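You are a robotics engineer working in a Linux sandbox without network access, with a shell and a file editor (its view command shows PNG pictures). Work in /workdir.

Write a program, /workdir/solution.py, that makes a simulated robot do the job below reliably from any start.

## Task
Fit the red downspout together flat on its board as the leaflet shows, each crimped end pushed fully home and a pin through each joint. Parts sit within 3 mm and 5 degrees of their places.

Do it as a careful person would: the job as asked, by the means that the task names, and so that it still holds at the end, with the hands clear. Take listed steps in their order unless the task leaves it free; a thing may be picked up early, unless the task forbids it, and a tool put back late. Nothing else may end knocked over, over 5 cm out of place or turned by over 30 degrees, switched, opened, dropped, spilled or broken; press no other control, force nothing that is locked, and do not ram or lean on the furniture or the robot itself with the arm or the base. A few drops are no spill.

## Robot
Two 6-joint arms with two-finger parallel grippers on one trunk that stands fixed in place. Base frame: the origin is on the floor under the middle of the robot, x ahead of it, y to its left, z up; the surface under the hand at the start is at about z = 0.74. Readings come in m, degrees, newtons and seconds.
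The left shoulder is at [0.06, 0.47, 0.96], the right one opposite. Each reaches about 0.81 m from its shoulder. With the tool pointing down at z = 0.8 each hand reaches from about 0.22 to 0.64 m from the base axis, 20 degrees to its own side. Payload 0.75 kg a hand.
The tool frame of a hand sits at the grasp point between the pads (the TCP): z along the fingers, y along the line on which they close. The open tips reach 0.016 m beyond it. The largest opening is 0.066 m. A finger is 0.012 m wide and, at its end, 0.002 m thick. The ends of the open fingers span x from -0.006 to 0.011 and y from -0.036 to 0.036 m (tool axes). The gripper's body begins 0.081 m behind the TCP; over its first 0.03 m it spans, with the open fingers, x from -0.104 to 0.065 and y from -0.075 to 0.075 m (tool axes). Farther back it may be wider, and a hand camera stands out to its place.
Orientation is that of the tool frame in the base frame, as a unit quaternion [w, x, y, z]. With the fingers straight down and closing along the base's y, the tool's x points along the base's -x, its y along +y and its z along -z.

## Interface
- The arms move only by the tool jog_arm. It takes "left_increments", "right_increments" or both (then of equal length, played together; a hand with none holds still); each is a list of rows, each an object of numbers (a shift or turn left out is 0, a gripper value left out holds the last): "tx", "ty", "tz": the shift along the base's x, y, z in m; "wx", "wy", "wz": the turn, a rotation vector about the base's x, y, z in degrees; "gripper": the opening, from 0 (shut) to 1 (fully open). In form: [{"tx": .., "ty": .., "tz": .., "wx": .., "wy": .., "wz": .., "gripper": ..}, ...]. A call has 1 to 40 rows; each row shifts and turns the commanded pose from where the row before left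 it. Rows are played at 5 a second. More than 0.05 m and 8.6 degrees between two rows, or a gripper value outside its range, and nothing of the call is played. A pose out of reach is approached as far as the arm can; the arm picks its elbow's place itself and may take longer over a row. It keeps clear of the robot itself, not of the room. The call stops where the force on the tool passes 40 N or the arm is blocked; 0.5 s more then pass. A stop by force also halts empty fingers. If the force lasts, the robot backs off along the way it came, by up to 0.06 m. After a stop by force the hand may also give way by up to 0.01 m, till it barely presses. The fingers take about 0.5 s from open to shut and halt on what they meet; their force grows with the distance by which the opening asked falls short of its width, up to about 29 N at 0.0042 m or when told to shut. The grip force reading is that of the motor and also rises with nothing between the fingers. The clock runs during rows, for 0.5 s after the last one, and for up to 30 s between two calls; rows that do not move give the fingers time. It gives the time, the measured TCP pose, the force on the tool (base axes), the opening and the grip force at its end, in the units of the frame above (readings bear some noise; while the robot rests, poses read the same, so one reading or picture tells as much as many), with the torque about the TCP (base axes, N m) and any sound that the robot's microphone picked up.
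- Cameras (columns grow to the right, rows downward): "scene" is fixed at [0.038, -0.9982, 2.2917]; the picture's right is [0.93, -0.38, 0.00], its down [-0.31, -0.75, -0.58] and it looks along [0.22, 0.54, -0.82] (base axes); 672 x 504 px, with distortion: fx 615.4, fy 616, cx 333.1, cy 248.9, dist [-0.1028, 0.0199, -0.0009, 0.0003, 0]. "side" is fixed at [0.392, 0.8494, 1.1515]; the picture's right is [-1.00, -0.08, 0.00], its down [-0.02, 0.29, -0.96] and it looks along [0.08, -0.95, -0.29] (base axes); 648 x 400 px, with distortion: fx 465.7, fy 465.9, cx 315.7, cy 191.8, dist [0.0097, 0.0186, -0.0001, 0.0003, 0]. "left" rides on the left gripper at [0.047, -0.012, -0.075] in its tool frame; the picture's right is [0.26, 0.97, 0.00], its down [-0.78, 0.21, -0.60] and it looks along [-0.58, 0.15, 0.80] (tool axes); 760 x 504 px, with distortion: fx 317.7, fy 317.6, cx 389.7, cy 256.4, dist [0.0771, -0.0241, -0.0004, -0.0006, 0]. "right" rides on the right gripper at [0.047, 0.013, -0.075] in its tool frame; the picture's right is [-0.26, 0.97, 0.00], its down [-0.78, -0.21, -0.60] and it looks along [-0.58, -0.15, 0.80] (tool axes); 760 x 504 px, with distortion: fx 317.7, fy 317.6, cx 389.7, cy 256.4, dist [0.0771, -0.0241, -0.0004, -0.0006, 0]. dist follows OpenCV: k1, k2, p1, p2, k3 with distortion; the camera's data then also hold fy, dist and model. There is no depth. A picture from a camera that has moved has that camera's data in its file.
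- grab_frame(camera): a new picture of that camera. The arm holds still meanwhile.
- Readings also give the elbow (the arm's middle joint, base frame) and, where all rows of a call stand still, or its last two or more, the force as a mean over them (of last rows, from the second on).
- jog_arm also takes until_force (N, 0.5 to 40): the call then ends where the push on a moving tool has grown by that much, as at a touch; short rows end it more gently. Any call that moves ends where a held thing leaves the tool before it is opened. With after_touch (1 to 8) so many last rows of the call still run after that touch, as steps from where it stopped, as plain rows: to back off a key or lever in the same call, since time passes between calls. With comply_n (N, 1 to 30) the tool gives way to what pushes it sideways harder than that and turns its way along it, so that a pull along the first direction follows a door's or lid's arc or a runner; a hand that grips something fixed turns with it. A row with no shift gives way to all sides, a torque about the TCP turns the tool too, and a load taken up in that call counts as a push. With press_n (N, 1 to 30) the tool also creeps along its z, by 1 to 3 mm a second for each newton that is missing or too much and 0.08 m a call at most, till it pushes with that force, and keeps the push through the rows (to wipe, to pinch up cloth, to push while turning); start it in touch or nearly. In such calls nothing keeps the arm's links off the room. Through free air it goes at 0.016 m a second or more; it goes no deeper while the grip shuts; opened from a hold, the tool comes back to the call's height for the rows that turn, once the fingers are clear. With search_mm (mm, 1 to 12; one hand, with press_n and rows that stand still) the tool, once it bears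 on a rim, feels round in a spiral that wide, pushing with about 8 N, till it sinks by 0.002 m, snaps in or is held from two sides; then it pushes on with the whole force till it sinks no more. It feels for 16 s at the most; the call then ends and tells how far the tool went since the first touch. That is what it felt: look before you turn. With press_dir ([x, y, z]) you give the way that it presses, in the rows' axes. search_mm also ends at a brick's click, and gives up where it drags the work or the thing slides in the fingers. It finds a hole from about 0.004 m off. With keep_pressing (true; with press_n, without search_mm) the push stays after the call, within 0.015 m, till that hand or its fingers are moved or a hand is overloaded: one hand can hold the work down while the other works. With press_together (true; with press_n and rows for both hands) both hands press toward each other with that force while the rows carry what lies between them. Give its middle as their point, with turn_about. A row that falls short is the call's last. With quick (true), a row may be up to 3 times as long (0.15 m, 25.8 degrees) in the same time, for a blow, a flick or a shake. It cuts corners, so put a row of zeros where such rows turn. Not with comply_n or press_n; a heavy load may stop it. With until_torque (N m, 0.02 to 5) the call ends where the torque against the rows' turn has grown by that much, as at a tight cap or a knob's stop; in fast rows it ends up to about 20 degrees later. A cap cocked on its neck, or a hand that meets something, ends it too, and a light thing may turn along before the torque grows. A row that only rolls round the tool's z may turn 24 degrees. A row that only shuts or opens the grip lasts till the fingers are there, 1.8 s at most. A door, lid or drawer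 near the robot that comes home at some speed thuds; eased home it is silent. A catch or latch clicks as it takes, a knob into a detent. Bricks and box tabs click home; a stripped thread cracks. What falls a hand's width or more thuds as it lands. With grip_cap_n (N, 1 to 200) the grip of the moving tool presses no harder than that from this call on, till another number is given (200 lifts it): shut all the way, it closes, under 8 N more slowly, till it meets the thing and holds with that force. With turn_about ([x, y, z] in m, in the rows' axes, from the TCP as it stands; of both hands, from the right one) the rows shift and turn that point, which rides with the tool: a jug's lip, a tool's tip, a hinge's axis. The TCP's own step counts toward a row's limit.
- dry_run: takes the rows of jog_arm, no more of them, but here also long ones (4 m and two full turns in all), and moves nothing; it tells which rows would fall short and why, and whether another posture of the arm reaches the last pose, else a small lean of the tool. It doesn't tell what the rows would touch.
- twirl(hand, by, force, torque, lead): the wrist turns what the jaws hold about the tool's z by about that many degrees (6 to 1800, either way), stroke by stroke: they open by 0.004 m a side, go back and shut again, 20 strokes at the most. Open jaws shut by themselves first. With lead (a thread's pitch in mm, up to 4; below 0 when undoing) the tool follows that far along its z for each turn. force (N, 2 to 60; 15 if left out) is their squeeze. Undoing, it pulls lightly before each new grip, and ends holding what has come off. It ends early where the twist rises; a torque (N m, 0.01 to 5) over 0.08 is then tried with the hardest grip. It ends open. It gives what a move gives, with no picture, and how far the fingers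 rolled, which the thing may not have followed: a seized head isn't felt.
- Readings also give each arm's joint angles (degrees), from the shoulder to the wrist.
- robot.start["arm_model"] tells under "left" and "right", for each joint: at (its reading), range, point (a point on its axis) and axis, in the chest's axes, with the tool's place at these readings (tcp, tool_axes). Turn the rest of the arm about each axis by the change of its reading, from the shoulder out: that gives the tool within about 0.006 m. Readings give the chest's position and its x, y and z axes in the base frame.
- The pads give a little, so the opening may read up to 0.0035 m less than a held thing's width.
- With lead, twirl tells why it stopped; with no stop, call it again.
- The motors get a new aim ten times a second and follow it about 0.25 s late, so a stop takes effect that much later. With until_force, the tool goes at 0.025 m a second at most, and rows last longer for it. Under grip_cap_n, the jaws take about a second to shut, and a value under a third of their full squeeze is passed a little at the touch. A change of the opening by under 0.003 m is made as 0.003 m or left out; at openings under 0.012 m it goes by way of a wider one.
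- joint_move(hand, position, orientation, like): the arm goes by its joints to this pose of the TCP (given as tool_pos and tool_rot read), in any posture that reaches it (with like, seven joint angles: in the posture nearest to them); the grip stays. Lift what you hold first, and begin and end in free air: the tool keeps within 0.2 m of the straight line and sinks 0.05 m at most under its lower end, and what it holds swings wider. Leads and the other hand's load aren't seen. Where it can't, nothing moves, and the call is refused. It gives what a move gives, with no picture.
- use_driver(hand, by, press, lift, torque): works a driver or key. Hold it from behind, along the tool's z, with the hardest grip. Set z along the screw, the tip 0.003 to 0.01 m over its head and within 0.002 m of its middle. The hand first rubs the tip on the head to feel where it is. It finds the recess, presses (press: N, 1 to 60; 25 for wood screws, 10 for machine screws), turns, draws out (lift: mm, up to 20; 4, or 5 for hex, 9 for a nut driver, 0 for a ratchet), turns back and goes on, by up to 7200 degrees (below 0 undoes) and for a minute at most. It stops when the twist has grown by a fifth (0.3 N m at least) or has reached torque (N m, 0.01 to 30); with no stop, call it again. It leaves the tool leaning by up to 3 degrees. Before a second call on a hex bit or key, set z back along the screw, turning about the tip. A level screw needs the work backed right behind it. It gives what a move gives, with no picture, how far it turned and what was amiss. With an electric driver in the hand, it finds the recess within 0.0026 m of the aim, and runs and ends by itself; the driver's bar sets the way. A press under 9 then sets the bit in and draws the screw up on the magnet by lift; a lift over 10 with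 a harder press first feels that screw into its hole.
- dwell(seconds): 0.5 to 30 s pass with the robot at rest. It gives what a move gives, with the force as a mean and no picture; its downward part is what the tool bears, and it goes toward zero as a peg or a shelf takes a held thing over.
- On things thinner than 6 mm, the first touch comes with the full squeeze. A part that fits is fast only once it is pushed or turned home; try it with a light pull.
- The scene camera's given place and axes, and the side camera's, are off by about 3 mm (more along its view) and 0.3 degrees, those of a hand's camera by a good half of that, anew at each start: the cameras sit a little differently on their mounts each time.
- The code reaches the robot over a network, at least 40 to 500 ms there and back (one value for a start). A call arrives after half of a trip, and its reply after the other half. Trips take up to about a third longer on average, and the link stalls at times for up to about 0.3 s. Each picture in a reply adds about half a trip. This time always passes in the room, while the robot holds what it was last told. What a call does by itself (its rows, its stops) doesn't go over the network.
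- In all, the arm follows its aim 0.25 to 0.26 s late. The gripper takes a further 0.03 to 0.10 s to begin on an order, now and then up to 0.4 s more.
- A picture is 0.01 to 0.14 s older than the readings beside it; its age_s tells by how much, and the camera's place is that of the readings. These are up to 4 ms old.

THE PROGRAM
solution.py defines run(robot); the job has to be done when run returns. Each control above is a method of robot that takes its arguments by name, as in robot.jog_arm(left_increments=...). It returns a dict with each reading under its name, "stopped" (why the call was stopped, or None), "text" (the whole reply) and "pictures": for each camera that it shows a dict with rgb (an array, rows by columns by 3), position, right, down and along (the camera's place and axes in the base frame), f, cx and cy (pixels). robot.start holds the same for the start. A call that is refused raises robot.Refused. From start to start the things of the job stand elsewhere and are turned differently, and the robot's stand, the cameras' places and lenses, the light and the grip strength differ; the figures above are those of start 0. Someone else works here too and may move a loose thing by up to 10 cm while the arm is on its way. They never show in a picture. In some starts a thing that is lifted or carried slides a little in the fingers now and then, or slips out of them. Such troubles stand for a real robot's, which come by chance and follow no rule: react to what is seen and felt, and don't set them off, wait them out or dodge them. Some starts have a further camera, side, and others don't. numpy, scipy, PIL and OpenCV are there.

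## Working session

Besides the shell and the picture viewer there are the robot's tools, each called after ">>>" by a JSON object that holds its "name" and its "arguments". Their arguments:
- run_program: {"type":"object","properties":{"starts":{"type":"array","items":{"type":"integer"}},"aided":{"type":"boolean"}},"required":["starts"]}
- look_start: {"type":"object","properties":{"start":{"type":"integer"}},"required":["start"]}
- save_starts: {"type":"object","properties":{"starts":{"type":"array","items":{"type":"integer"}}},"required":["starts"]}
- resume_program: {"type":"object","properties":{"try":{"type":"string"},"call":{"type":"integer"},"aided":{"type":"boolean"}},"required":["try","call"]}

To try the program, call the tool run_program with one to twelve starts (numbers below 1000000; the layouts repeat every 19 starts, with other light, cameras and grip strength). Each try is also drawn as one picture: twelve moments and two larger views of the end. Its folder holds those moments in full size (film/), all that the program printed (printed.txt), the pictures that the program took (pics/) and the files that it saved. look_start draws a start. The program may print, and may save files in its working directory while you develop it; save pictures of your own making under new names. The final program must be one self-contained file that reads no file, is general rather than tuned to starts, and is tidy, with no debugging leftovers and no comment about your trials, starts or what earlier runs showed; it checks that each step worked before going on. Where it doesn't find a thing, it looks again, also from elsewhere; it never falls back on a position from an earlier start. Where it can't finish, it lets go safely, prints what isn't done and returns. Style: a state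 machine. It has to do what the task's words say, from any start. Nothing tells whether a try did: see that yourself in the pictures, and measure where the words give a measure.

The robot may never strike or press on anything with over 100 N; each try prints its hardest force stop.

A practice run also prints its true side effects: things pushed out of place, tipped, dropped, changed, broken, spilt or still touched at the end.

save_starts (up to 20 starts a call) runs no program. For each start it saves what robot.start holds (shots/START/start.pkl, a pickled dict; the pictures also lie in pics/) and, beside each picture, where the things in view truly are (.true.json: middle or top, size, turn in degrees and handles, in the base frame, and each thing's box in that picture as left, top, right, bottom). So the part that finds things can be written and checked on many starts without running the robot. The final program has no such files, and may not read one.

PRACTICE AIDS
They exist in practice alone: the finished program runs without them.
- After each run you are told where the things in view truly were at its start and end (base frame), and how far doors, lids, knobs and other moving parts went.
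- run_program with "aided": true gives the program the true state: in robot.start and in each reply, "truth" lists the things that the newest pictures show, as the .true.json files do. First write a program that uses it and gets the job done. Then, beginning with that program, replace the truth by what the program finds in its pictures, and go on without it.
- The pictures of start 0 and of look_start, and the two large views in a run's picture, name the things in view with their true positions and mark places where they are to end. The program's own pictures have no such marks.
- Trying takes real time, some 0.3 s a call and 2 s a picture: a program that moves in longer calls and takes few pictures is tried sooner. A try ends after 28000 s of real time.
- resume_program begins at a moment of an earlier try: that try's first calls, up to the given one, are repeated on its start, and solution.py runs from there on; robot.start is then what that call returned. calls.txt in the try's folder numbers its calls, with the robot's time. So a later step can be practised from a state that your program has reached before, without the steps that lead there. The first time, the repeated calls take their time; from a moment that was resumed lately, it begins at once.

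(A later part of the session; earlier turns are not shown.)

View /workdir/tmp/a.png

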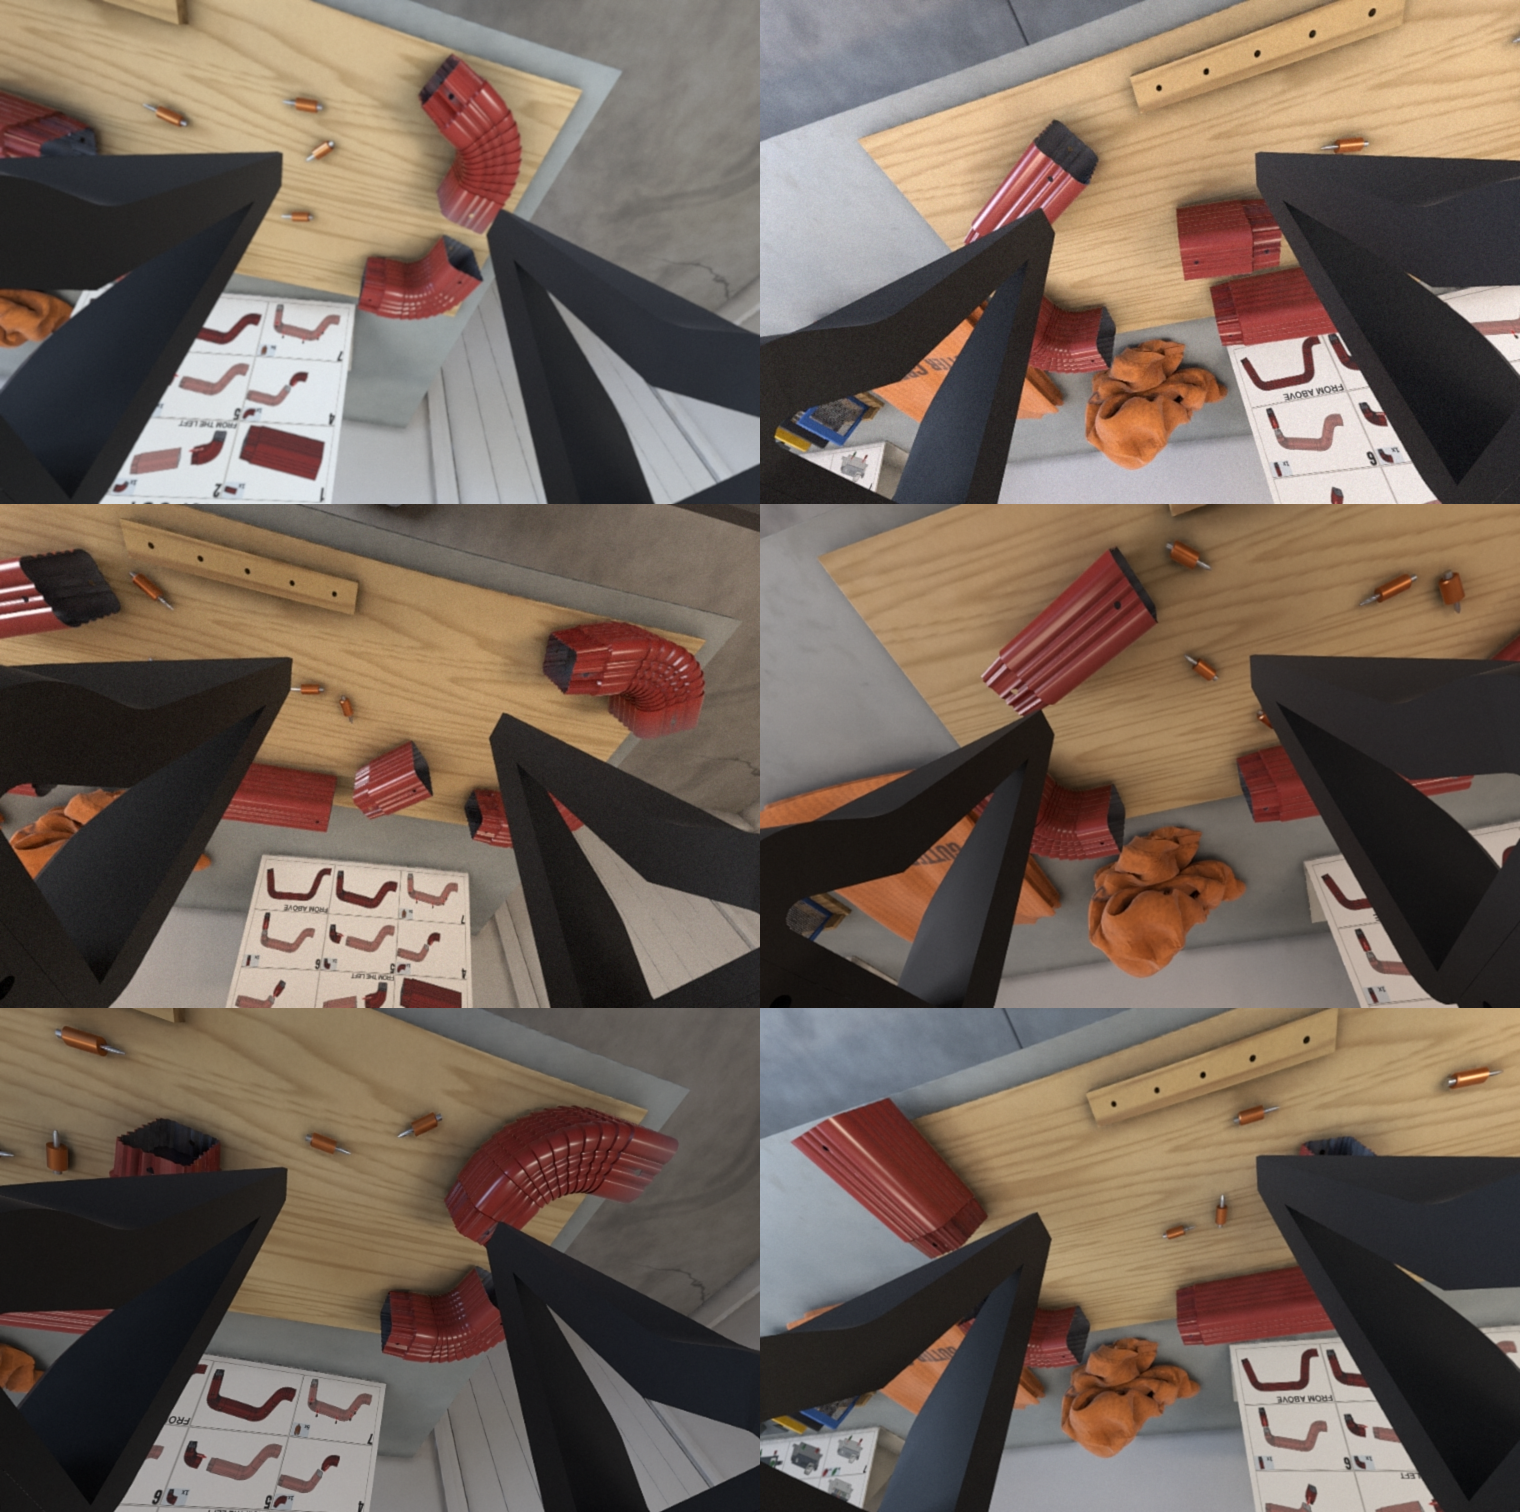

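```bash
cd /workdir; mkdir -p dev; cat > dev/kin.py <<'E'
import numpy as np, pickle
from scipy.spatial.transform import Rotation as Rot
d=pickle.load(open('/workdir/shots/0/start.pkl','rb'))
def fk(m,q):
    R=np.eye(3); t=np.zeros(3); pts=[]
    for i in range(7):
        a=np.array(m['axis'][i]); p=np.array(m['point'][i])
        pts.append(R@p+t)
        if np.linalg.norm(a)<.5: continue
        Ri=Rot.from_rotvec(a/np.linalg.norm(a)*np.radians(q[i]-m['at'][i])).as_matrix()
        t=R@(p-Ri@p)+t; R=R@Ri
    return R@np.array(m['tcp'])+t+[0,0,.96], R@np.array(m['tool_axes']).T, pts
if __name__=='__main__':
    np.set_printoptions(precision=4,suppress=True)
    for h in ('left','right'):
        m=d['arm_model'][h]
        for q in ([0,0,0,90,0,0,0],[0,0,0,90,0,90,0],[0,0,0,0,0,0,0],[10,0,0,90,0,0,0],[0,0,0,90,10,0,0],[0,0,0,90,0,0,10],[0,10,0,90,0,0,0]):
            p,R,pts=fk(m,q); print(h,q,p,R.T.round(3).tolist()); print(np.array(pts).round(4).tolist())
E
python3 dev/kin.py
cat > solution.py <<'E'
import numpy as np, pickle, time
from scipy.spatial.transform import Rotation as Rot
np.set_printoptions(precision=4,suppress=True)
def Rq(q): return Rot.from_quat([q[1],q[2],q[3],q[0]]).as_matrix()
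DOWN=np.diag([-1.,1,-1])
def ori(yaw,tilt=0):
    return Rot.from_euler('z',yaw,degrees=True).as_matrix()@Rot.from_euler('y',-tilt,degrees=True).as_matrix()@DOWN
def run(robot):
    st=robot.start; log=[]
    cmd={h:[np.array(st[h+'_tool_pos']),Rq(st[h+'_tool_rot'])] for h in('left','right')}
    def go(h,p,R,g=None):
        p=np.array(p,float); dp=p-cmd[h][0]; w=Rot.from_matrix(R@cmd[h][1].T).as_rotvec(degrees=True)
        n=int(max(np.linalg.norm(dp)/.03,np.linalg.norm(w)/7,1))+1
        row=dict(tx=dp[0]/n,ty=dp[1]/n,tz=dp[2]/n,wx=w[0]/n,wy=w[1]/n,wz=w[2]/n)
        if g is not None: row['gripper']=g
        t=time.time()
        r=robot.jog_arm(**{h+'_increments':[row]*n+[{}]})
        cmd[h]=[p,R]
        print(h,p,'err',np.array(r[h+'_tool_pos'])-p,Rot.from_matrix(Rq(r[h+'_tool_rot'])@R.T).as_rotvec(degrees=True),r[h+'_force'],r['stopped'],list(r['pictures']),r['time_s'],round(time.time()-t,2))
        if len(log)==0: print(r['text'])
        return r
    def snap(c):
        t=time.time(); r=robot.grab_frame(camera=c); log.append(r); print('snap',len(log)-1,list(r),time.time()-t)
    go('left',[.5,.2,1.05],ori(0,10)); snap('left'); print(log[0]['text'])
    go('left',[.66,.15,1.02],ori(0,40)); snap('left')
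    go('left',[.74,.12,.98],ori(-10,50)); snap('left')
    go('left',[.5,.2,1.05],ori(0,10)); snap('left')
    go('left',[.52,.33,.90],ori(0,10)); snap('left')
    go('left',[.58,.33,.90],ori(0,25)); snap('left')
    go('left',[.40,.33,.90],ori(0,0)); snap('left')
    go('left',[.44,.08,.86],ori(-30,10)); snap('left')
    go('left',[.44,.08,.80],ori(-30,10)); snap('left')
    go('left',[.44,.08,.80],ori(-30,10),0); snap('left')
    go('left',[.4,.3,1.0],ori(0,0),1)
    go('right',[.4,-.26,.92],ori(0,0)); snap('right')
    go('right',[.6,-.1,.92],ori(30,40)); snap('right')
    go('right',[.6,-.36,.92],ori(0,20)); snap('right')
    go('right',[.33,-.1,.85],ori(30,10)); snap('right')
    go('right',[.4,-.3,1.0],ori(0,0))
    snap('scene')
    pickle.dump(log,open('log.pkl','wb'))
E
```

```text
left [0, 0, 0, 90, 0, 0, 0] [0.6193 0.47   1.2601] [[0.001, -0.001, -1.0], [0.0, 1.0, -0.001], [1.0, -0.0, 0.001]]
[[0.06, 0.47, -0.048], [0.06, 0.47, 0.0], [0.06, 0.47, 0.0], [0.1196, 0.4699, 0.3], [0.3195, 0.47, 0.3], [0.4196, 0.47, 0.3], [0.5243, 0.47, 0.3]]
left [0, 0, 0, 90, 0, 90, 0] [0.4197 0.4701 1.0602] [[-1.0, -0.001, -0.001], [-0.001, 1.0, 0.0], [0.001, 0.0, -1.0]]
[[0.06, 0.47, -0.048], [0.06, 0.47, 0.0], [0.06, 0.47, 0.0], [0.1196, 0.4699, 0.3], [0.3195, 0.47, 0.3], [0.4196, 0.47, 0.3], [0.4196, 0.47, 0.1952]]
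left [0, 0, 0, 0, 0, 0, 0] [0.1195 0.47   1.7598] [[1.0, -0.001, 0.001], [0.001, 1.0, 0.0], [-0.001, -0.0, 1.0]]
[[0.06, 0.47, -0.048], [0.06, 0.47, 0.0], [0.06, 0.47, 0.0], [0.1196, 0.4699, 0.3], [0.1196, 0.4699, 0.5], [0.1196, 0.47, 0.6], [0.1196, 0.4699, 0.7048]]
left [10, 0, 0, 90, 0, 0, 0] [0.6108 0.3729 1.2601] [[0.001, -0.001, -1.0], [0.174, 0.985, -0.001], [0.985, -0.174, 0.001]]
[[0.06, 0.47, -0.048], [0.06, 0.47, -0.0], [0.06, 0.47, -0.0], [0.1186, 0.4596, 0.3], [0.3156, 0.4249, 0.3], [0.4141, 0.4075, 0.3], [0.5172, 0.3893, 0.3]]
left [0, 0, 0, 90, 10, 0, 0] [0.6193 0.47   1.2601] [[0.001, -0.174, -0.985], [0.0, 0.985, -0.174], [1.0, 0.0, 0.001]]
[[0.06, 0.47, -0.048], [0.06, 0.47, 0.0], [0.06, 0.47, 0.0], [0.1196, 0.4699, 0.3], [0.3195, 0.47, 0.3], [0.4196, 0.47, 0.2999], [0.5243, 0.4699, 0.3]]
left [0, 0, 0, 90, 0, 0, 10] [0.6193 0.47   1.2601] [[0.001, -0.174, -0.985], [0.0, 0.985, -0.174], [1.0, 0.0, 0.001]]
[[0.06, 0.47, -0.048], [0.06, 0.47, 0.0], [0.06, 0.47, 0.0], [0.1196, 0.4699, 0.3], [0.3195, 0.47, 0.3], [0.4196, 0.47, 0.3], [0.5243, 0.47, 0.3]]
left [0, 10, 0, 90, 0, 0, 0] [0.6629 0.47   1.1584] [[-0.173, -0.001, -0.985], [-0.0, 1.0, -0.001], [0.985, -0.0, -0.173]]
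[[0.06, 0.47, -0.048], [0.06, 0.47, 0.0], [0.06, 0.47, 0.0], [0.1707, 0.4699, 0.2851], [0.3677, 0.47, 0.2504], [0.4662, 0.47, 0.233], [0.5693, 0.47, 0.2148]]
right [0, 0, 0, 90, 0, 0, 0] [ 0.6194 -0.4699  1.26  ] [[0.001, 0.001, -1.0], [-0.0, 1.0, 0.001], [1.0, 0.0, 0.001]]
[[0.06, -0.47, -0.0481], [0.06, -0.47, 0.0], [0.06, -0.47, 0.0], [0.1195, -0.47, 0.3], [0.3196, -0.4699, 0.3], [0.4196, -0.47, 0.3], [0.5243, -0.47, 0.2999]]
right [0, 0, 0, 90, 0, 90, 0] [ 0.4196 -0.4699  1.0602] [[-1.0, 0.001, -0.001], [0.001, 1.0, 0.0], [0.001, 0.0, -1.0]]
[[0.06, -0.47, -0.0481], [0.06, -0.47, 0.0], [0.06, -0.47, 0.0], [0.1195, -0.47, 0.3], [0.3196, -0.4699, 0.3], [0.4196, -0.47, 0.3], [0.4195, -0.47, 0.1952]]
right [0, 0, 0, 0, 0, 0, 0] [ 0.1196 -0.47    1.7598] [[1.0, 0.001, 0.001], [-0.001, 1.0, -0.0], [-0.001, -0.0, 1.0]]
[[0.06, -0.47, -0.0481], [0.06, -0.47, 0.0], [0.06, -0.47, 0.0], [0.1195, -0.47, 0.3], [0.1195, -0.47, 0.5], [0.1196, -0.47, 0.6001], [0.1197, -0.47, 0.7048]]
right [10, 0, 0, 90, 0, 0, 0] [ 0.6109 -0.3728  1.26  ] [[0.001, 0.001, -1.0], [-0.174, 0.985, 0.001], [0.985, 0.174, 0.001]]
[[0.06, -0.47, -0.0481], [0.06, -0.47, -0.0], [0.06, -0.47, -0.0], [0.1186, -0.4597, 0.3], [0.3156, -0.4249, 0.3], [0.4142, -0.4076, 0.3], [0.5173, -0.3894, 0.2999]]
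right [0, 0, 0, 90, 10, 0, 0] [ 0.6194 -0.4699  1.26  ] [[0.001, 0.174, -0.985], [-0.0, 0.985, 0.174], [1.0, -0.0, 0.001]]
[[0.06, -0.47, -0.0481], [0.06, -0.47, 0.0], [0.06, -0.47, 0.0], [0.1195, -0.47, 0.3], [0.3196, -0.4699, 0.3], [0.4196, -0.47, 0.3], [0.5243, -0.47, 0.2999]]
right [0, 0, 0, 90, 0, 0, 10] [ 0.6194 -0.4699  1.26  ] [[0.001, 0.174, -0.985], [-0.0, 0.985, 0.174], [1.0, -0.0, 0.001]]
[[0.06, -0.47, -0.0481], [0.06, -0.47, 0.0], [0.06, -0.47, 0.0], [0.1195, -0.47, 0.3], [0.3196, -0.4699, 0.3], [0.4196, -0.47, 0.3], [0.5243, -0.47, 0.2999]]
right [0, 10, 0, 90, 0, 0, 0] [ 0.663  -0.4699  1.1583] [[-0.173, 0.001, -0.985], [0.0, 1.0, 0.001], [0.985, 0.0, -0.173]]
[[0.06, -0.47, -0.0481], [0.06, -0.47, 0.0], [0.06, -0.47, 0.0], [0.1707, -0.47, 0.2851], [0.3677, -0.4699, 0.2504], [0.4662, -0.47, 0.233], [0.5694, -0.47, 0.2147]]
```

>>> {"name": "run_program", "arguments": {"starts": [4], "aided": true}}

```text
start 4: the program ran to its end; ended at 41 s after 31 calls; force stops 0; side effects: none; picture: runs/003_start4/film.png
truly, at the start (base frame, m): red elbow middle [0.319, 0.348, 0.792], turned -147.0 degrees; short red pipe middle [0.522, 0.139, 0.792], turned -46.0 degrees; red elbow middle [0.534, 0.343, 0.792], turned -15.0 degrees; long red pipe middle [0.585, -0.039, 0.792], turned -90.0 degrees; red elbow middle [0.549, -0.36, 0.792], turned -90.0 degrees; medium red pipe middle [0.375, -0.263, 0.792], turned -69.0 degrees; sheet pin middle [0.441, -0.159, 0.758], turned 129.0 degrees; sheet pin middle [0.422, 0.006, 0.758], turned -167.0 degrees; sheet pin middle [0.523, -0.095, 0.758], turned -52.0 degrees; sheet pin middle [0.44, 0.06, 0.758], turned -65.0 degrees; sheet pin middle [0.349, -0.152, 0.758], turned -39.0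 degrees; downspout kit board middle [0.45, 0.0, 0.755], turned -90.0 degrees
truly, at the end (base frame, m): red elbow middle [0.319, 0.348, 0.792], turned -147.0 degrees; short red pipe middle [0.522, 0.139, 0.792], turned -46.0 degrees; red elbow middle [0.534, 0.343, 0.792], turned -15.0 degrees; long red pipe middle [0.585, -0.039, 0.792], turned -90.0 degrees; red elbow middle [0.549, -0.36, 0.792], turned -90.0 degrees; medium red pipe middle [0.375, -0.263, 0.792], turned -69.0 degrees; sheet pin middle [0.441, -0.159, 0.758], turned 129.0 degrees; sheet pin middle [0.422, 0.006, 0.758], turned -167.0 degrees; sheet pin middle [0.523, -0.095, 0.758], turned -52.0 degrees; sheet pin middle [0.44, 0.06, 0.758], turned -65.0 degrees; sheet pin middle [0.349, -0.152, 0.758], turned -39.0 degrees; downspout kit board middle [0.45, 0.0, 0.755], turned -90.0 degrees; orange crew t-shirt middle [0.783, -0.303, 0.784], its own corners (two of the hem, then the upper outer ends) [[0.877, -0.295, 0.743], [0.773, -0.322, 0.742], [0.864, -0.174, 0.752], [0.852, -0.362, 0.741]], the middle of its top edge [0.673, -0.271, 0.744], 12% lying open
0.4791  8.6964] [-4.1, 2.7, 0.4] None [] 6.2 1.15
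snap 2 ['stopped', 'text', 'taken', 'truth', 'pictures'] 1.403672456741333
left [0.5  0.2  1.05] err [-0.0724  0.0315  0.0328] [5.3382 9.9785 7.4987] [8.5, -5.3, 3.3] None [] 9.3 2.8
snap 3 ['stopped', 'text', 'taken', 'truth', 'pictures'] 1.5077452659606934
left [0.52 0.33 0.9 ] err [-0.0793  0.0296  0.0386] [4.6322 9.8649 7.6681] [4.8, -2.0, -0.6] None [] 11.9 2.9
snap 4 ['stopped', 'text', 'taken', 'truth', 'pictures'] 2.0218725204467773
left [0.58 0.33 0.9 ] err [-0.0841  0.0291  0.0383] [ 2.8323 10.3465  7.9229] [-6.1, 1.5, -1.3] None [] 13.7 1.91
snap 5 ['stopped', 'text', 'taken', 'truth', 'pictures'] 1.6326279640197754
left [0.4  0.33 0.9 ] err [-0.0781  0.0329  0.0404] [5.9732 9.5342 7.3517] [5.6, -1.3, -0.7] None [] 16.1 2.18
snap 6 ['stopped', 'text', 'taken', 'truth', 'pictures'] 1.5054495334625244
left [0.44 0.08 0.86] err [-0.0804  0.0368  0.0389] [8.8552 6.2524 8.5099] [-5.0, 5.6, -1.0] None [] 19.1 3.91
snap 7 ['stopped', 'text', 'taken', 'truth', 'pictures'] 1.875382661819458
left [0.44 0.08 0.8 ] err [-0.0779  0.0346  0.044 ] [8.3091 5.7945 7.9005] [1.4, -0.7, 2.0] None [] 20.7 1.22
snap 8 ['stopped', 'text', 'taken', 'truth', 'pictures'] 1.626668930053711
left [0.44 0.08 0.8 ] err [-0.0787  0.0358  0.0421] [8.6921 5.9306 8.0366] [-0.2, 2.0, 0.8] None [] 22.7 1.39
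snap 9 ['stopped', 'text', 'taken', 'truth', 'pictures'] 1.4189376831054688
left [0.4 0.3 1. ] err [-0.0812  0.0294  0.0382] [ 6.8893 10.3339  6.5448] [-0.3, -1.1, -2.8] None [] 25.9 3.16
right [ 0.4  -0.26  0.92] err [0.0001 0.0023 0.0047] [ 0.6875 -0.5729 -0.1146] [0.5, -0.2, 3.0] None [] 27.6 3.25
snap 10 ['stopped', 'text', 'taken', 'truth', 'pictures'] 1.5409924983978271
right [ 0.6  -0.1   0.92] err [-0.0023 -0.0053 -0.0054] [0.1409 0.9534 0.1197] [-6.8, -4.9, 1.0] None [] 30.7 2.68
snap 11 ['stopped', 'text', 'taken', 'truth', 'pictures'] 1.399073839187622
right [ 0.6  -0.36  0.92] err [-0.0044  0.0001 -0.0137] [0.2591 1.8104 0.5113] [-1.5, -0.5, -3.2] None [] 33.7 2.54
snap 12 ['stopped', 'text', 'taken', 'truth', 'pictures'] 1.4586975574493408
right [ 0.33 -0.1   0.85] err [-0.0027 -0.0051  0.0012] [0.1941 0.3078 0.1652] [-2.1, -4.8, 0.9] None [] 37.5 2.41
snap 13 ['stopped', 'text', 'taken', 'truth', 'pictures'] 1.7788569927215576
right [ 0.4 -0.3  1. ] err [-0.0026  0.0006 -0.0064] [-0.4584  0.9167 -0.2292] [-0.4, 0.7, -3.4] None [] 40.5 1.98
snap 14 ['stopped', 'text', 'taken', 'truth', 'pictures'] 1.2793254852294922
```

```bash
cd /workdir/runs/003_start4; ls . pics; head -50 printed.txt | cut -c1-300; head -20 calls.txt | cut -c1-300
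```

```text
.:
calls.txt
film
film.png
log.pkl
pics
printed.txt
solution.py

pics:
000_left.json
000_left.png
000_right.json
000_right.png
000_scene.json
000_scene.png
000_side.json
000_side.png
002_left.json
002_left.png
005_left.json
005_left.png
007_left.json
007_left.png
009_left.json
009_left.png
012_left.json
012_left.png
014_left.json
014_left.png
016_left.json
016_left.png
019_left.json
019_left.png
021_left.json
021_left.png
023_left.json
023_left.png
027_right.json
027_right.png
029_right.json
029_right.png
032_right.json
032_right.png
035_right.json
035_right.png
037_scene.json
037_scene.png
left [0.5  0.2  1.05] err [-0.0042 -0.0001 -0.0014] [-0.4465  0.8247 -0.1541] [-5.2, 2.1, -1.7] None [] 2.6 3.16
time_s: 2.6
left_tool_pos: [0.4958, 0.1999, 1.0486]
left_tool_rot: [0.08, 0.001, 0.997, -0.004]
left_force: [-5.2, 2.1, -1.7]
left_wrist_torque: [0.01, 0.04, 0.08]
left_width: 0.0661
left_gripper_force: 0.1
left_joint angles: [33.6, 26.8, 0.0, 54.5, -4.7, 90.8, 33.1]
left_elbow: [0.217, 0.366, 1.2009]
right_tool_pos: [0.3691, -0.1952, 0.999]
right_tool_rot: [-0.008, -0.002, 1.0, -0.007]
right_force: [-1.5, -1.3, -1.3]
right_wrist_torque: [0.05, -0.08, -0.03]
right_width: 0.0661
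right_gripper_force: 0.1
right_joint angles: [41.6, 12.0, 0.0, 86.1, 0.0, 83.1, 41.4]
right_elbow: [0.15, -0.3899, 1.2411]
left joints allow a turn about the tool's z of: [200.0, -140.0]
chest position: [-0.0001, -0.0001, 0.9599]
chest axes: [[1.0, 0.0, 0.0], [0.0, 1.0, 0.0], [0.0, 0.0, 1.0]]
snap 0 ['stopped', 'text', 'taken', 'truth', 'pictures'] 1.6085765361785889
taken
left [0.66 0.15 1.02] err [-0.0005  0.003   0.0005] [-0.8226  0.2297 -0.4214] [-0.1, 0.5, 2.4] None [] 5.0 2.1
snap 1 ['stopped', 'text', 'taken', 'truth', 'pictures'] 2.029752731323242
left [0.74 0.12 0.98] err [-0.079   0.0305  0.0312] [ 0.6239 10.4791  8.6964] [-4.1, 2.7, 0.4] None [] 6.2 1.15
snap 2 ['stopped', 'text', 'taken', 'truth', 'pictures'] 1.403672456741333
left [0.5  0.2  1.05] err [-0.0724  0.0315  0.0328] [5.3382 9.9785 7.4987] [8.5, -5.3, 3.3] None [] 9.3 2.8
snap 3 ['stopped', 'text', 'taken', 'truth', 'pictures'] 1.5077452659606934
left [0.52 0.33 0.9 ] err [-0.0793  0.0296  0.0386] [4.6322 9.8649 7.6681] [4.8, -2.0, -0.6] None [] 11.9 2.9
snap 4 ['stopped', 'text', 'taken', 'truth', 'pictures'] 2.0218725204467773
left [0.58 0.33 0.9 ] err [-0.0841  0.0291  0.0383] [ 2.8323 10.3465  7.9229] [-6.1, 1.5, -1.3] None [] 13.7 1.91
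snap 5 ['stopped', 'text', 'taken', 'truth', 'pictures'] 1.6326279640197754
left [0.4  0.33 0.9 ] err [-0.0781  0.0329  0.0404] [5.9732 9.5342 7.3517] [5.6, -1.3, -0.7] None [] 16.1 2.18
snap 6 ['stopped', 'text', 'taken', 'truth', 'pictures'] 1.5054495334625244
left [0.44 0.08 0.86] err [-0.0804  0.0368  0.0389] [8.8552 6.2524 8.5099] [-5.0, 5.6, -1.0] None [] 19.1 3.91
snap 7 ['stopped', 'text', 'taken', 'truth', 'pictures'] 1.875382661819458
left [0.44 0.08 0.8 ] err [-0.0779  0.0346  0.044 ] [8.3091 5.7945 7.9005] [1.4, -0.7, 2.0] None [] 20.7 1.22
snap 8 ['stopped', 'text', 'taken', 'truth', 'pictures'] 1.626668930053711
left [0.44 0.08 0.8 ] err [-0.0787  0.0358  0.0421] [8.6921 5.9306 8.0366] [-0.2, 2.0, 0.8] None [] 22.7 1.39
snap 9 ['stopped', 'text', 'taken', 'truth', 'pictures'] 1.4189376831054688
left [0.4 0.3 1. ] err [-0.0812  0.0294  0.0382] [ 6.8893 10.3339  6.5448] [-0.3, -1.1, -2.8] None [] 25.9 3.16
right [ 0.4  -0.26  0.92] err [0.0001 0.0023 0.0047] [ 0.6875 -0.5729 -0.1146] [0.5, -0.2, 3.0] None [] 27.6 3.25
snap 10 ['stopped', 'text', 'taken', 'truth', 'pictures'] 1.5409924983978271
right [ 0.6  -0.1   0.92] err [-0.0023 -0.0053 -0.0054] [0.1409 0.9534 0.1197] [-6.8, -4.9, 1.0] None [] 30.7 2.68
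snap 11 ['stopped', 'text', 'taken', 'truth', 'pictures'] 1.399073839187622
right [ 0.6  -0.36  0.92] err [-0.0044  0.0001 -0.0137] [0.2591 1.8104 0.5113] [-1.5, -0.5, -3.2] None [] 33.7 2.54
snap 12 ['stopped', 'text', 'taken', 'truth', 'pictures'] 1.4586975574493408
right [ 0.33 -0.1   0.85] err [-0.0027 -0.0051  0.0012] [0.1941 0.3078 0.1652] [-2.1, -4.8, 0.9] None [] 37.5 2.41
snap 13 ['stopped', 'text', 'taken', 'truth', 'pictures'] 1.7788569927215576
1 2.6 s jog_arm
2 2.8 s grab_frame
3 5.0 s jog_arm
4 5.2 s grab_frame
5 6.2 s jog_arm
6 6.4 s grab_frame
7 9.3 s jog_arm
8 9.5 s grab_frame
9 11.9 s jog_arm
10 12.1 s grab_frame
11 13.7 s jog_arm
12 13.9 s grab_frame
13 16.1 s jog_arm
14 16.3 s grab_frame
15 19.1 s jog_arm
16 19.3 s grab_frame
17 20.7 s jog_arm
18 20.9 s grab_frame
19 22.7 s jog_arm
20 22.9 s grab_frame
```

View /workdir/runs/003_start4/film.png

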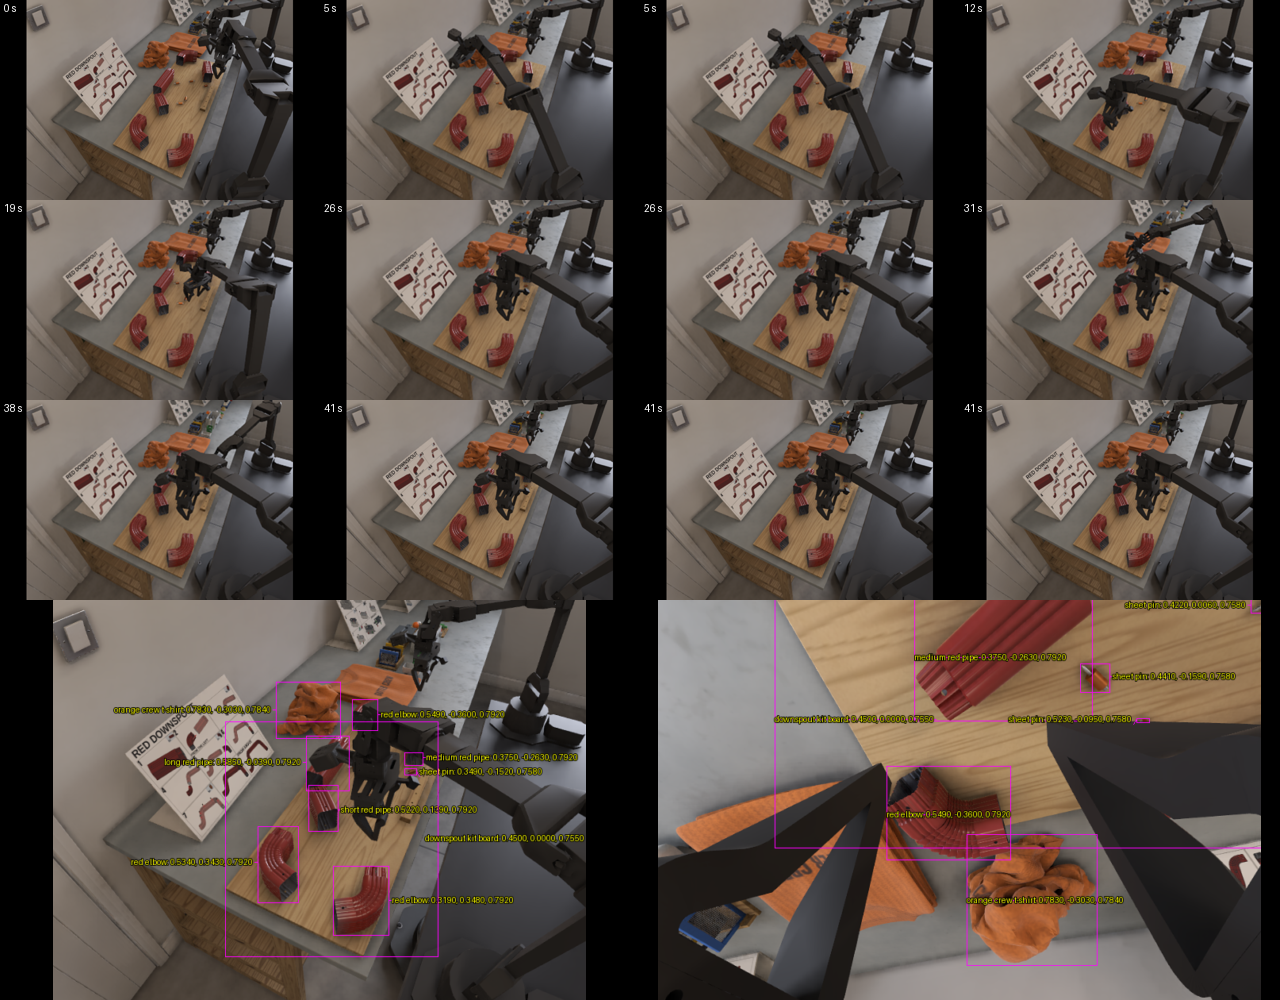

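```bash
cd /workdir; cat > dev/mont.py <<'E'
import sys,pickle
from PIL import Image, ImageDraw
def mont(arrs,out,cols=2,labels=None,scale=1):
    w=max(a.shape[1] for a in arrs);h=max(a.shape[0] for a in arrs)
    rows=(len(arrs)+cols-1)//cols
    M=Image.new('RGB',(w*cols,h*rows)); D=ImageDraw.Draw(M)
    for i,a in enumerate(arrs):
        M.paste(Image.fromarray(a),((i%cols)*w,(i//cols)*h))
        if labels: D.text(((i%cols)*w+3,(i//cols)*h+3),str(labels[i]),fill=(0,255,0))
    if scale!=1: M=M.resize((int(M.width*scale),int(M.height*scale)),Image.LANCZOS)
    M.save(out)
if __name__=='__main__':
    log=pickle.load(open(sys.argv[1],'rb')); idx=[int(a) for a in sys.argv[2:]]
    mont([list(log[i]['pictures'].values())[0]['rgb'] for i in idx],'/workdir/tmp/a.png',2,idx)
E
python3 dev/mont.py runs/003_start4/log.pkl 4 5 7 8 9 13
python3 - <<'E'
import pickle
from PIL import Image
log=pickle.load(open('/workdir/runs/003_start4/log.pkl','rb'))
Image.fromarray(log[1]['pictures']['left']['rgb']).rotate(180).resize((1520,1008),Image.LANCZOS).save('/workdir/tmp/b.png')
E
```

```text
(no output)
```

View /workdir/tmp/a.png

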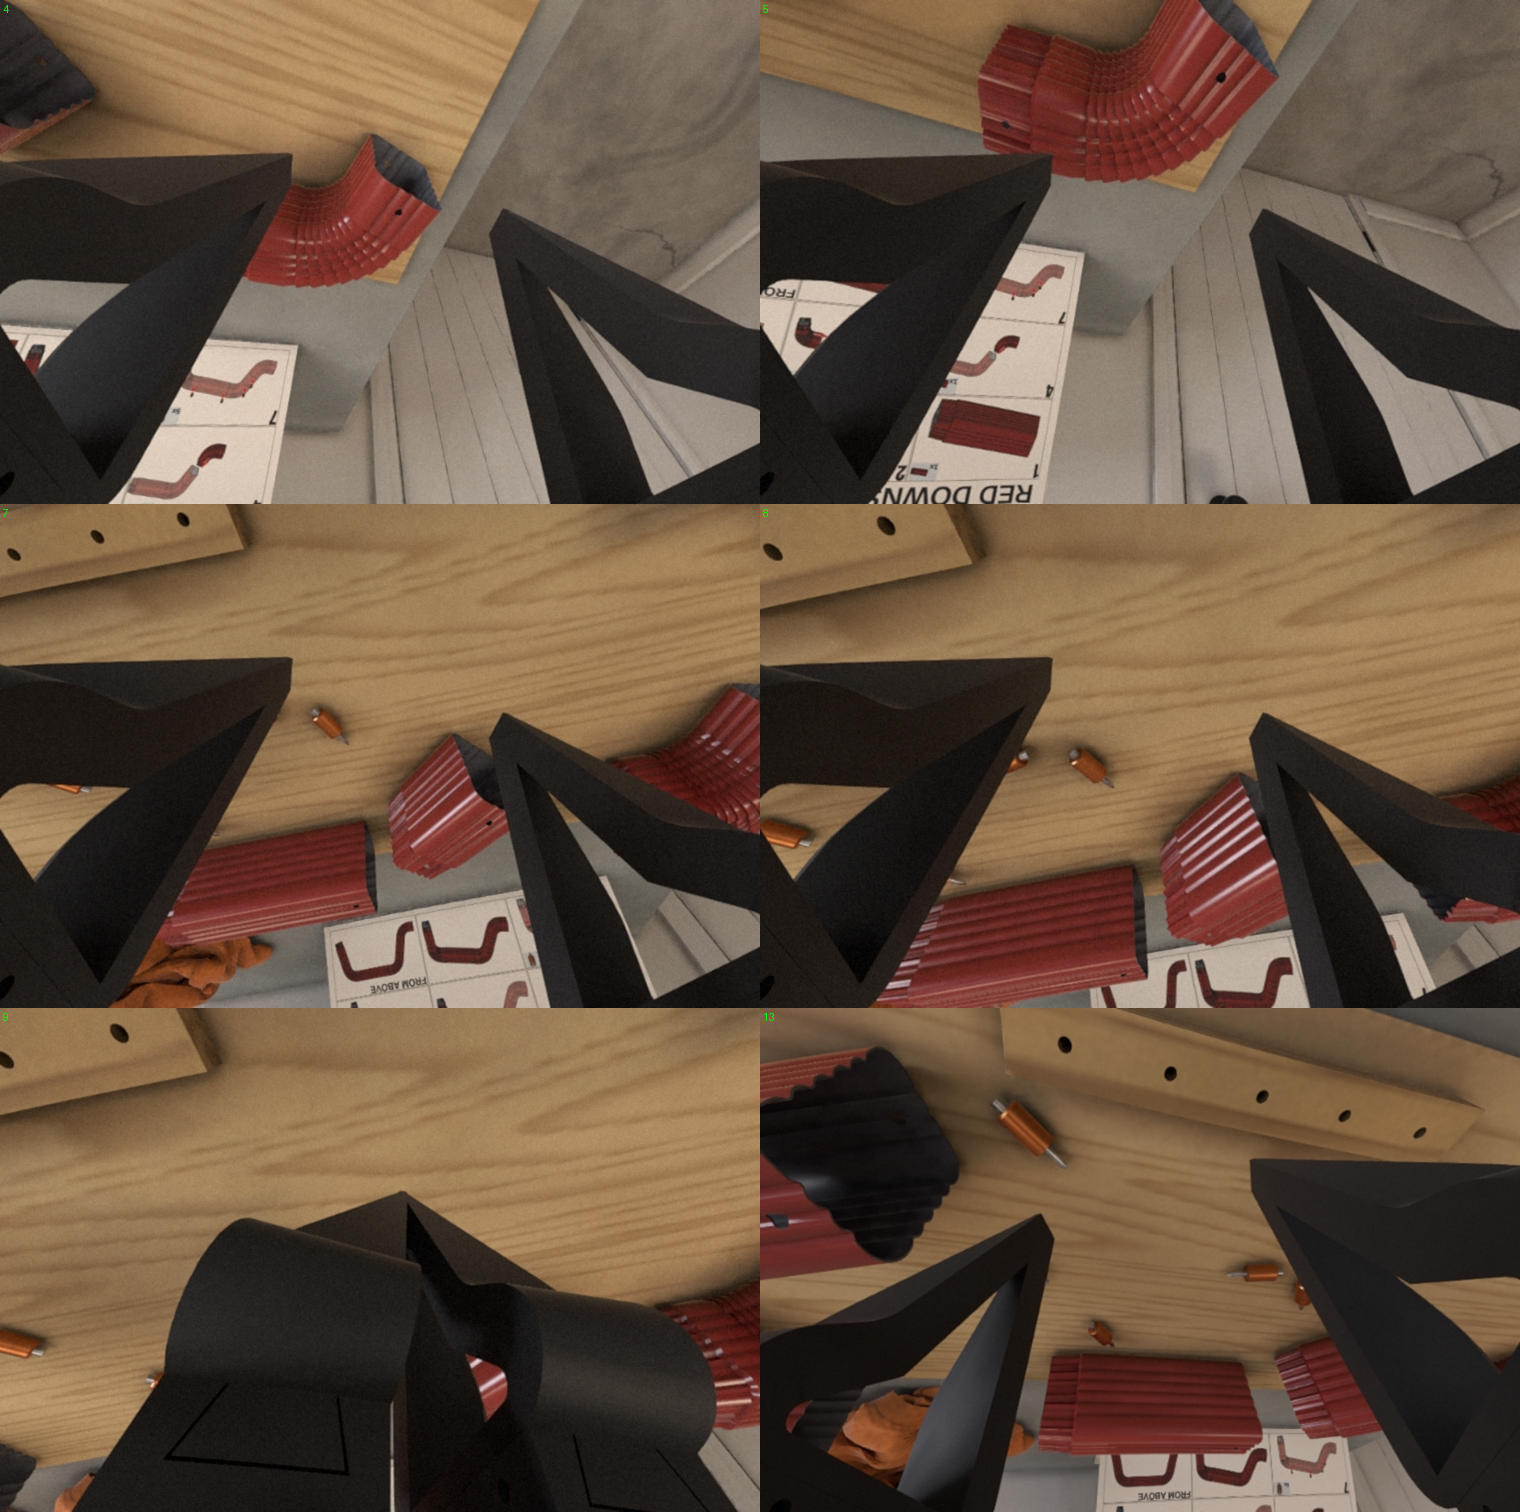

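View /workdir/tmp/b.png

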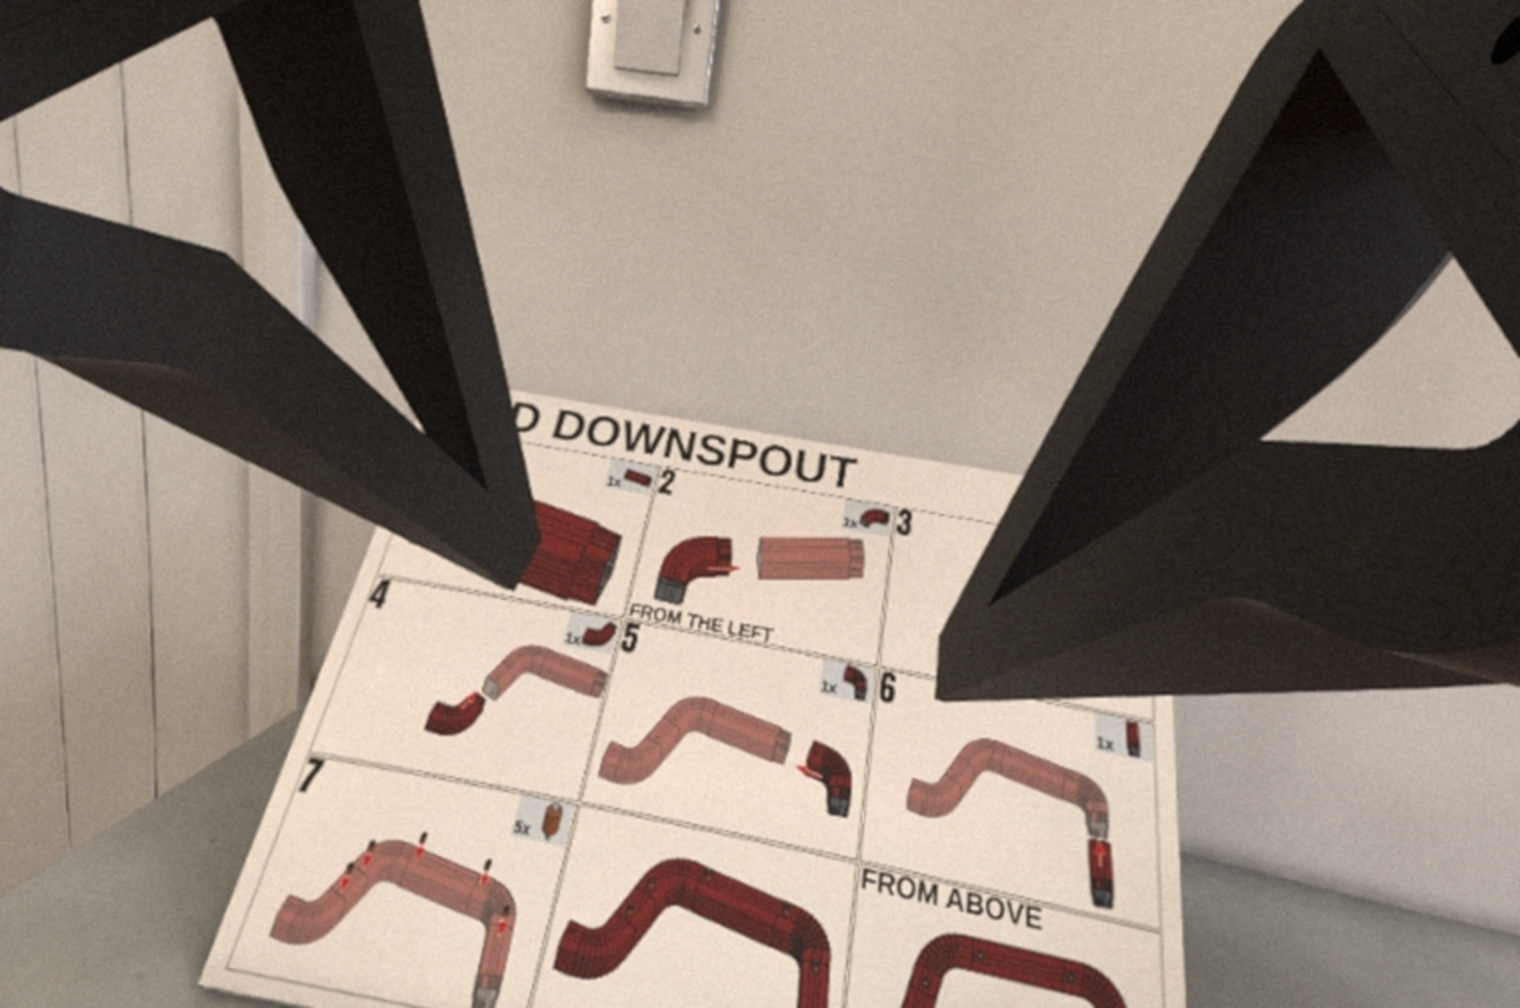

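```bash
cd /workdir; cat > dev/base.py <<'E'
import numpy as np, pickle, time
from scipy.spatial.transform import Rotation as Rot
np.set_printoptions(precision=4,suppress=True,linewidth=200)
def Rq(q): return Rot.from_quat([q[1],q[2],q[3],q[0]]).as_matrix()
def Rx(a): c,s=np.cos(np.radians(a)),np.sin(np.radians(a)); return np.array([[1,0,0],[0,c,-s],[0,s,c]])
def Ry(a): c,s=np.cos(np.radians(a)),np.sin(np.radians(a)); return np.array([[c,0,s],[0,1,0],[-s,0,c]])
def Rz(a): c,s=np.cos(np.radians(a)),np.sin(np.radians(a)); return np.array([[c,-s,0],[s,c,0],[0,0,1]])
def rv(R): return Rot.from_matrix(R).as_rotvec(degrees=True)
def vr(w): return Rot.from_rotvec(np.array(w,float),degrees=True).as_matrix()
DOWN=np.diag([-1.,1,-1])
def ori(yaw,tilt=0,roll=0): return Rz(yaw)@Ry(-tilt)@DOWN@Rz(roll)
SH={'left':np.array([.06,.47,.96]),'right':np.array([.06,-.47,.96])}
L1=np.hypot(.0595,.3); A1=np.degrees(np.arctan2(.0595,.3)); L2=.3; L3=.1998
def fk(h,q):
    R=Rz(q[0])@Ry(q[1]); p=SH[h]+R@[.0595,0,.3]; R=R@Ry(q[2]); p=p+R@[0,0,L2]
    R=R@Rz(q[3])@Ry(q[4])@Rz(q[5]); return p+R@[0,0,L3],R
def qread(r,h):
    q=np.array(r[h+'_joint angles'],float)[[0,1,3,4,5,6]]; s=1 if h=='right' else -1
    return q*[s,1,1,s,1,s]
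def ik(h,p,R):
    w=p-R[:,2]*L3-SH[h]; d=np.linalg.norm(w)
    if d>L1+L2-1e-4 or d<.15: return None
    q0=np.degrees(np.arctan2(w[1],w[0])); el=np.degrees(np.arctan2(np.hypot(w[0],w[1]),w[2]))
    q1=el-np.degrees(np.arccos((L1**2+d*d-L2**2)/(2*L1*d)))-A1
    q2=180-np.degrees(np.arccos((L1**2+L2**2-d*d)/(2*L1*L2)))+A1
    M=(Rz(q0)@Ry(q1+q2)).T@R
    return np.array([q0,q1,q2,np.degrees(np.arctan2(M[1,2],M[0,2])),np.degrees(np.arccos(np.clip(M[2,2],-1,1))),np.degrees(np.arctan2(M[2,1],-M[2,0]))])
def ok(h,p,R):
    q=ik(h,np.array(p,float),R)
    return q is not None and q[1]<68 and q[2]>28 and 12<q[4]<122 and abs(q[5])<168 and abs(q[3])<120
class Bot:
    def __init__(s,robot):
        s.r=robot; s.last=robot.start; s.log=[]; s.moves=[]
        s.cmd={h:s.pose(h) for h in SH}
    def pose(s,h): return [np.array(s.last[h+'_tool_pos']),Rq(s.last[h+'_tool_rot'])]
    def rows(s,h,p,R,g=None,v=.035,n=None):
        dp=np.array(p)-s.cmd[h][0]; w=rv(R@s.cmd[h][1].T)
        n=n or int(max(np.linalg.norm(dp)/v,np.linalg.norm(w)/8))+1
        row=dict(zip(('tx','ty','tz','wx','wy','wz'),map(float,np.r_[dp,w]/n)))
        if g is not None: row['gripper']=g
        return [row]*n
    def go(s,h,p,R,g=None,v=.035,rest=1,say=False,**kw):
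        p=np.array(p,float)
        r=s.r.jog_arm(**{h+'_increments':s.rows(h,p,R,g,v)+[{}]*rest},**kw); s.last=r
        s.cmd[h]=[p,R]; m=s.pose(h)
        s.moves.append(dict(h=h,cmd=(p,R),r={k:v for k,v in r.items() if k!='pictures'}))
        if say or r['stopped']: print(h,p,'err',(m[0]-p)*1e3,rv(m[1]@R.T).round(1),'F',r[h+'_force'],'w',r[h+'_width'],r[h+'_gripper_force'],r['stopped'],r['time_s'])
        extra=[l for l in r['text'].split('\n') if not l.startswith(('time_s','left_','right_','chest','left joints allow','right joints allow'))]
        if extra: print('   TEXT',extra)
        if r['stopped']: s.cmd[h]=m
        return r
    def snap(s,c,tag=''):
        r=s.r.grab_frame(camera=c); s.log.append(dict(pic=r['pictures'][c],cam=c,tag=tag,truth=r.get('truth'),pictures=r['pictures'],read={k:v for k,v in s.last.items() if k!='pictures'},cmd={k:list(v) for k,v in s.cmd.items()},nmove=len(s.moves)))
        return s.log[-1]
    def save(s):
        pickle.dump(s.log,open('log.pkl','wb')); pickle.dump(s.moves,open('moves.pkl','wb'))
E
cat > dev/x_calib.py <<'E'
def run(robot):
    b=Bot(robot); rng=np.random.default_rng(1)
    B=[t for t in robot.start['truth'] if 'board' in t['name']][0]['centre']
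    for h,sg in(('left',1),('right',-1)): b.go(h,[.12,.72*sg,1.05],ori(60*sg))
    b.snap('scene')
    for h,sg in(('left',1),('right',-1)):
        b.go(h,[.35,.3*sg,1.05],ori(0))
        n=0
        while n<36:
            aim=np.array([B[0]+rng.uniform(-.12,.12),B[1]+sg*rng.uniform(-.12,.4),.752])
            rad=np.degrees(np.arctan2(aim[1]-SH[h][1],aim[0]-SH[h][0]))
            R=Rz(rad)@Ry(-rng.uniform(-25,40))@DOWN@Rz(rng.uniform(-110,110) if n%2 else rng.uniform(-30,30))
            ray=R@np.array([-.35,0,.94]); z=rng.uniform(.89,1.0)
            if ray[2]>-.72: continue
            p=aim+ray*(z-.752)/ray[2]
            c=b.cmd[h]
            from scipy.spatial.transform import Slerp
            sl=Slerp([0,1],Rot.from_matrix([c[1],R]))
            qs=[ik(h,c[0]+(p-c[0])*t,sl(t).as_matrix()) for t in np.linspace(0,1,20)]
            if not all(ok(h,c[0]+(p-c[0])*t,sl(t).as_matrix()) for t in np.linspace(0,1,20)): continue
            if np.abs(np.diff(qs,axis=0)).max()>40: continue
            b.go(h,p,R,rest=2,say=True); b.snap(h); n+=1
        b.go(h,[.35,.3*sg,1.05],ori(0)); b.go(h,[.12,.72*sg,1.05],ori(60*sg))
    b.save()
E
cat dev/base.py dev/x_calib.py > solution.py
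```

```text
(no output)
```

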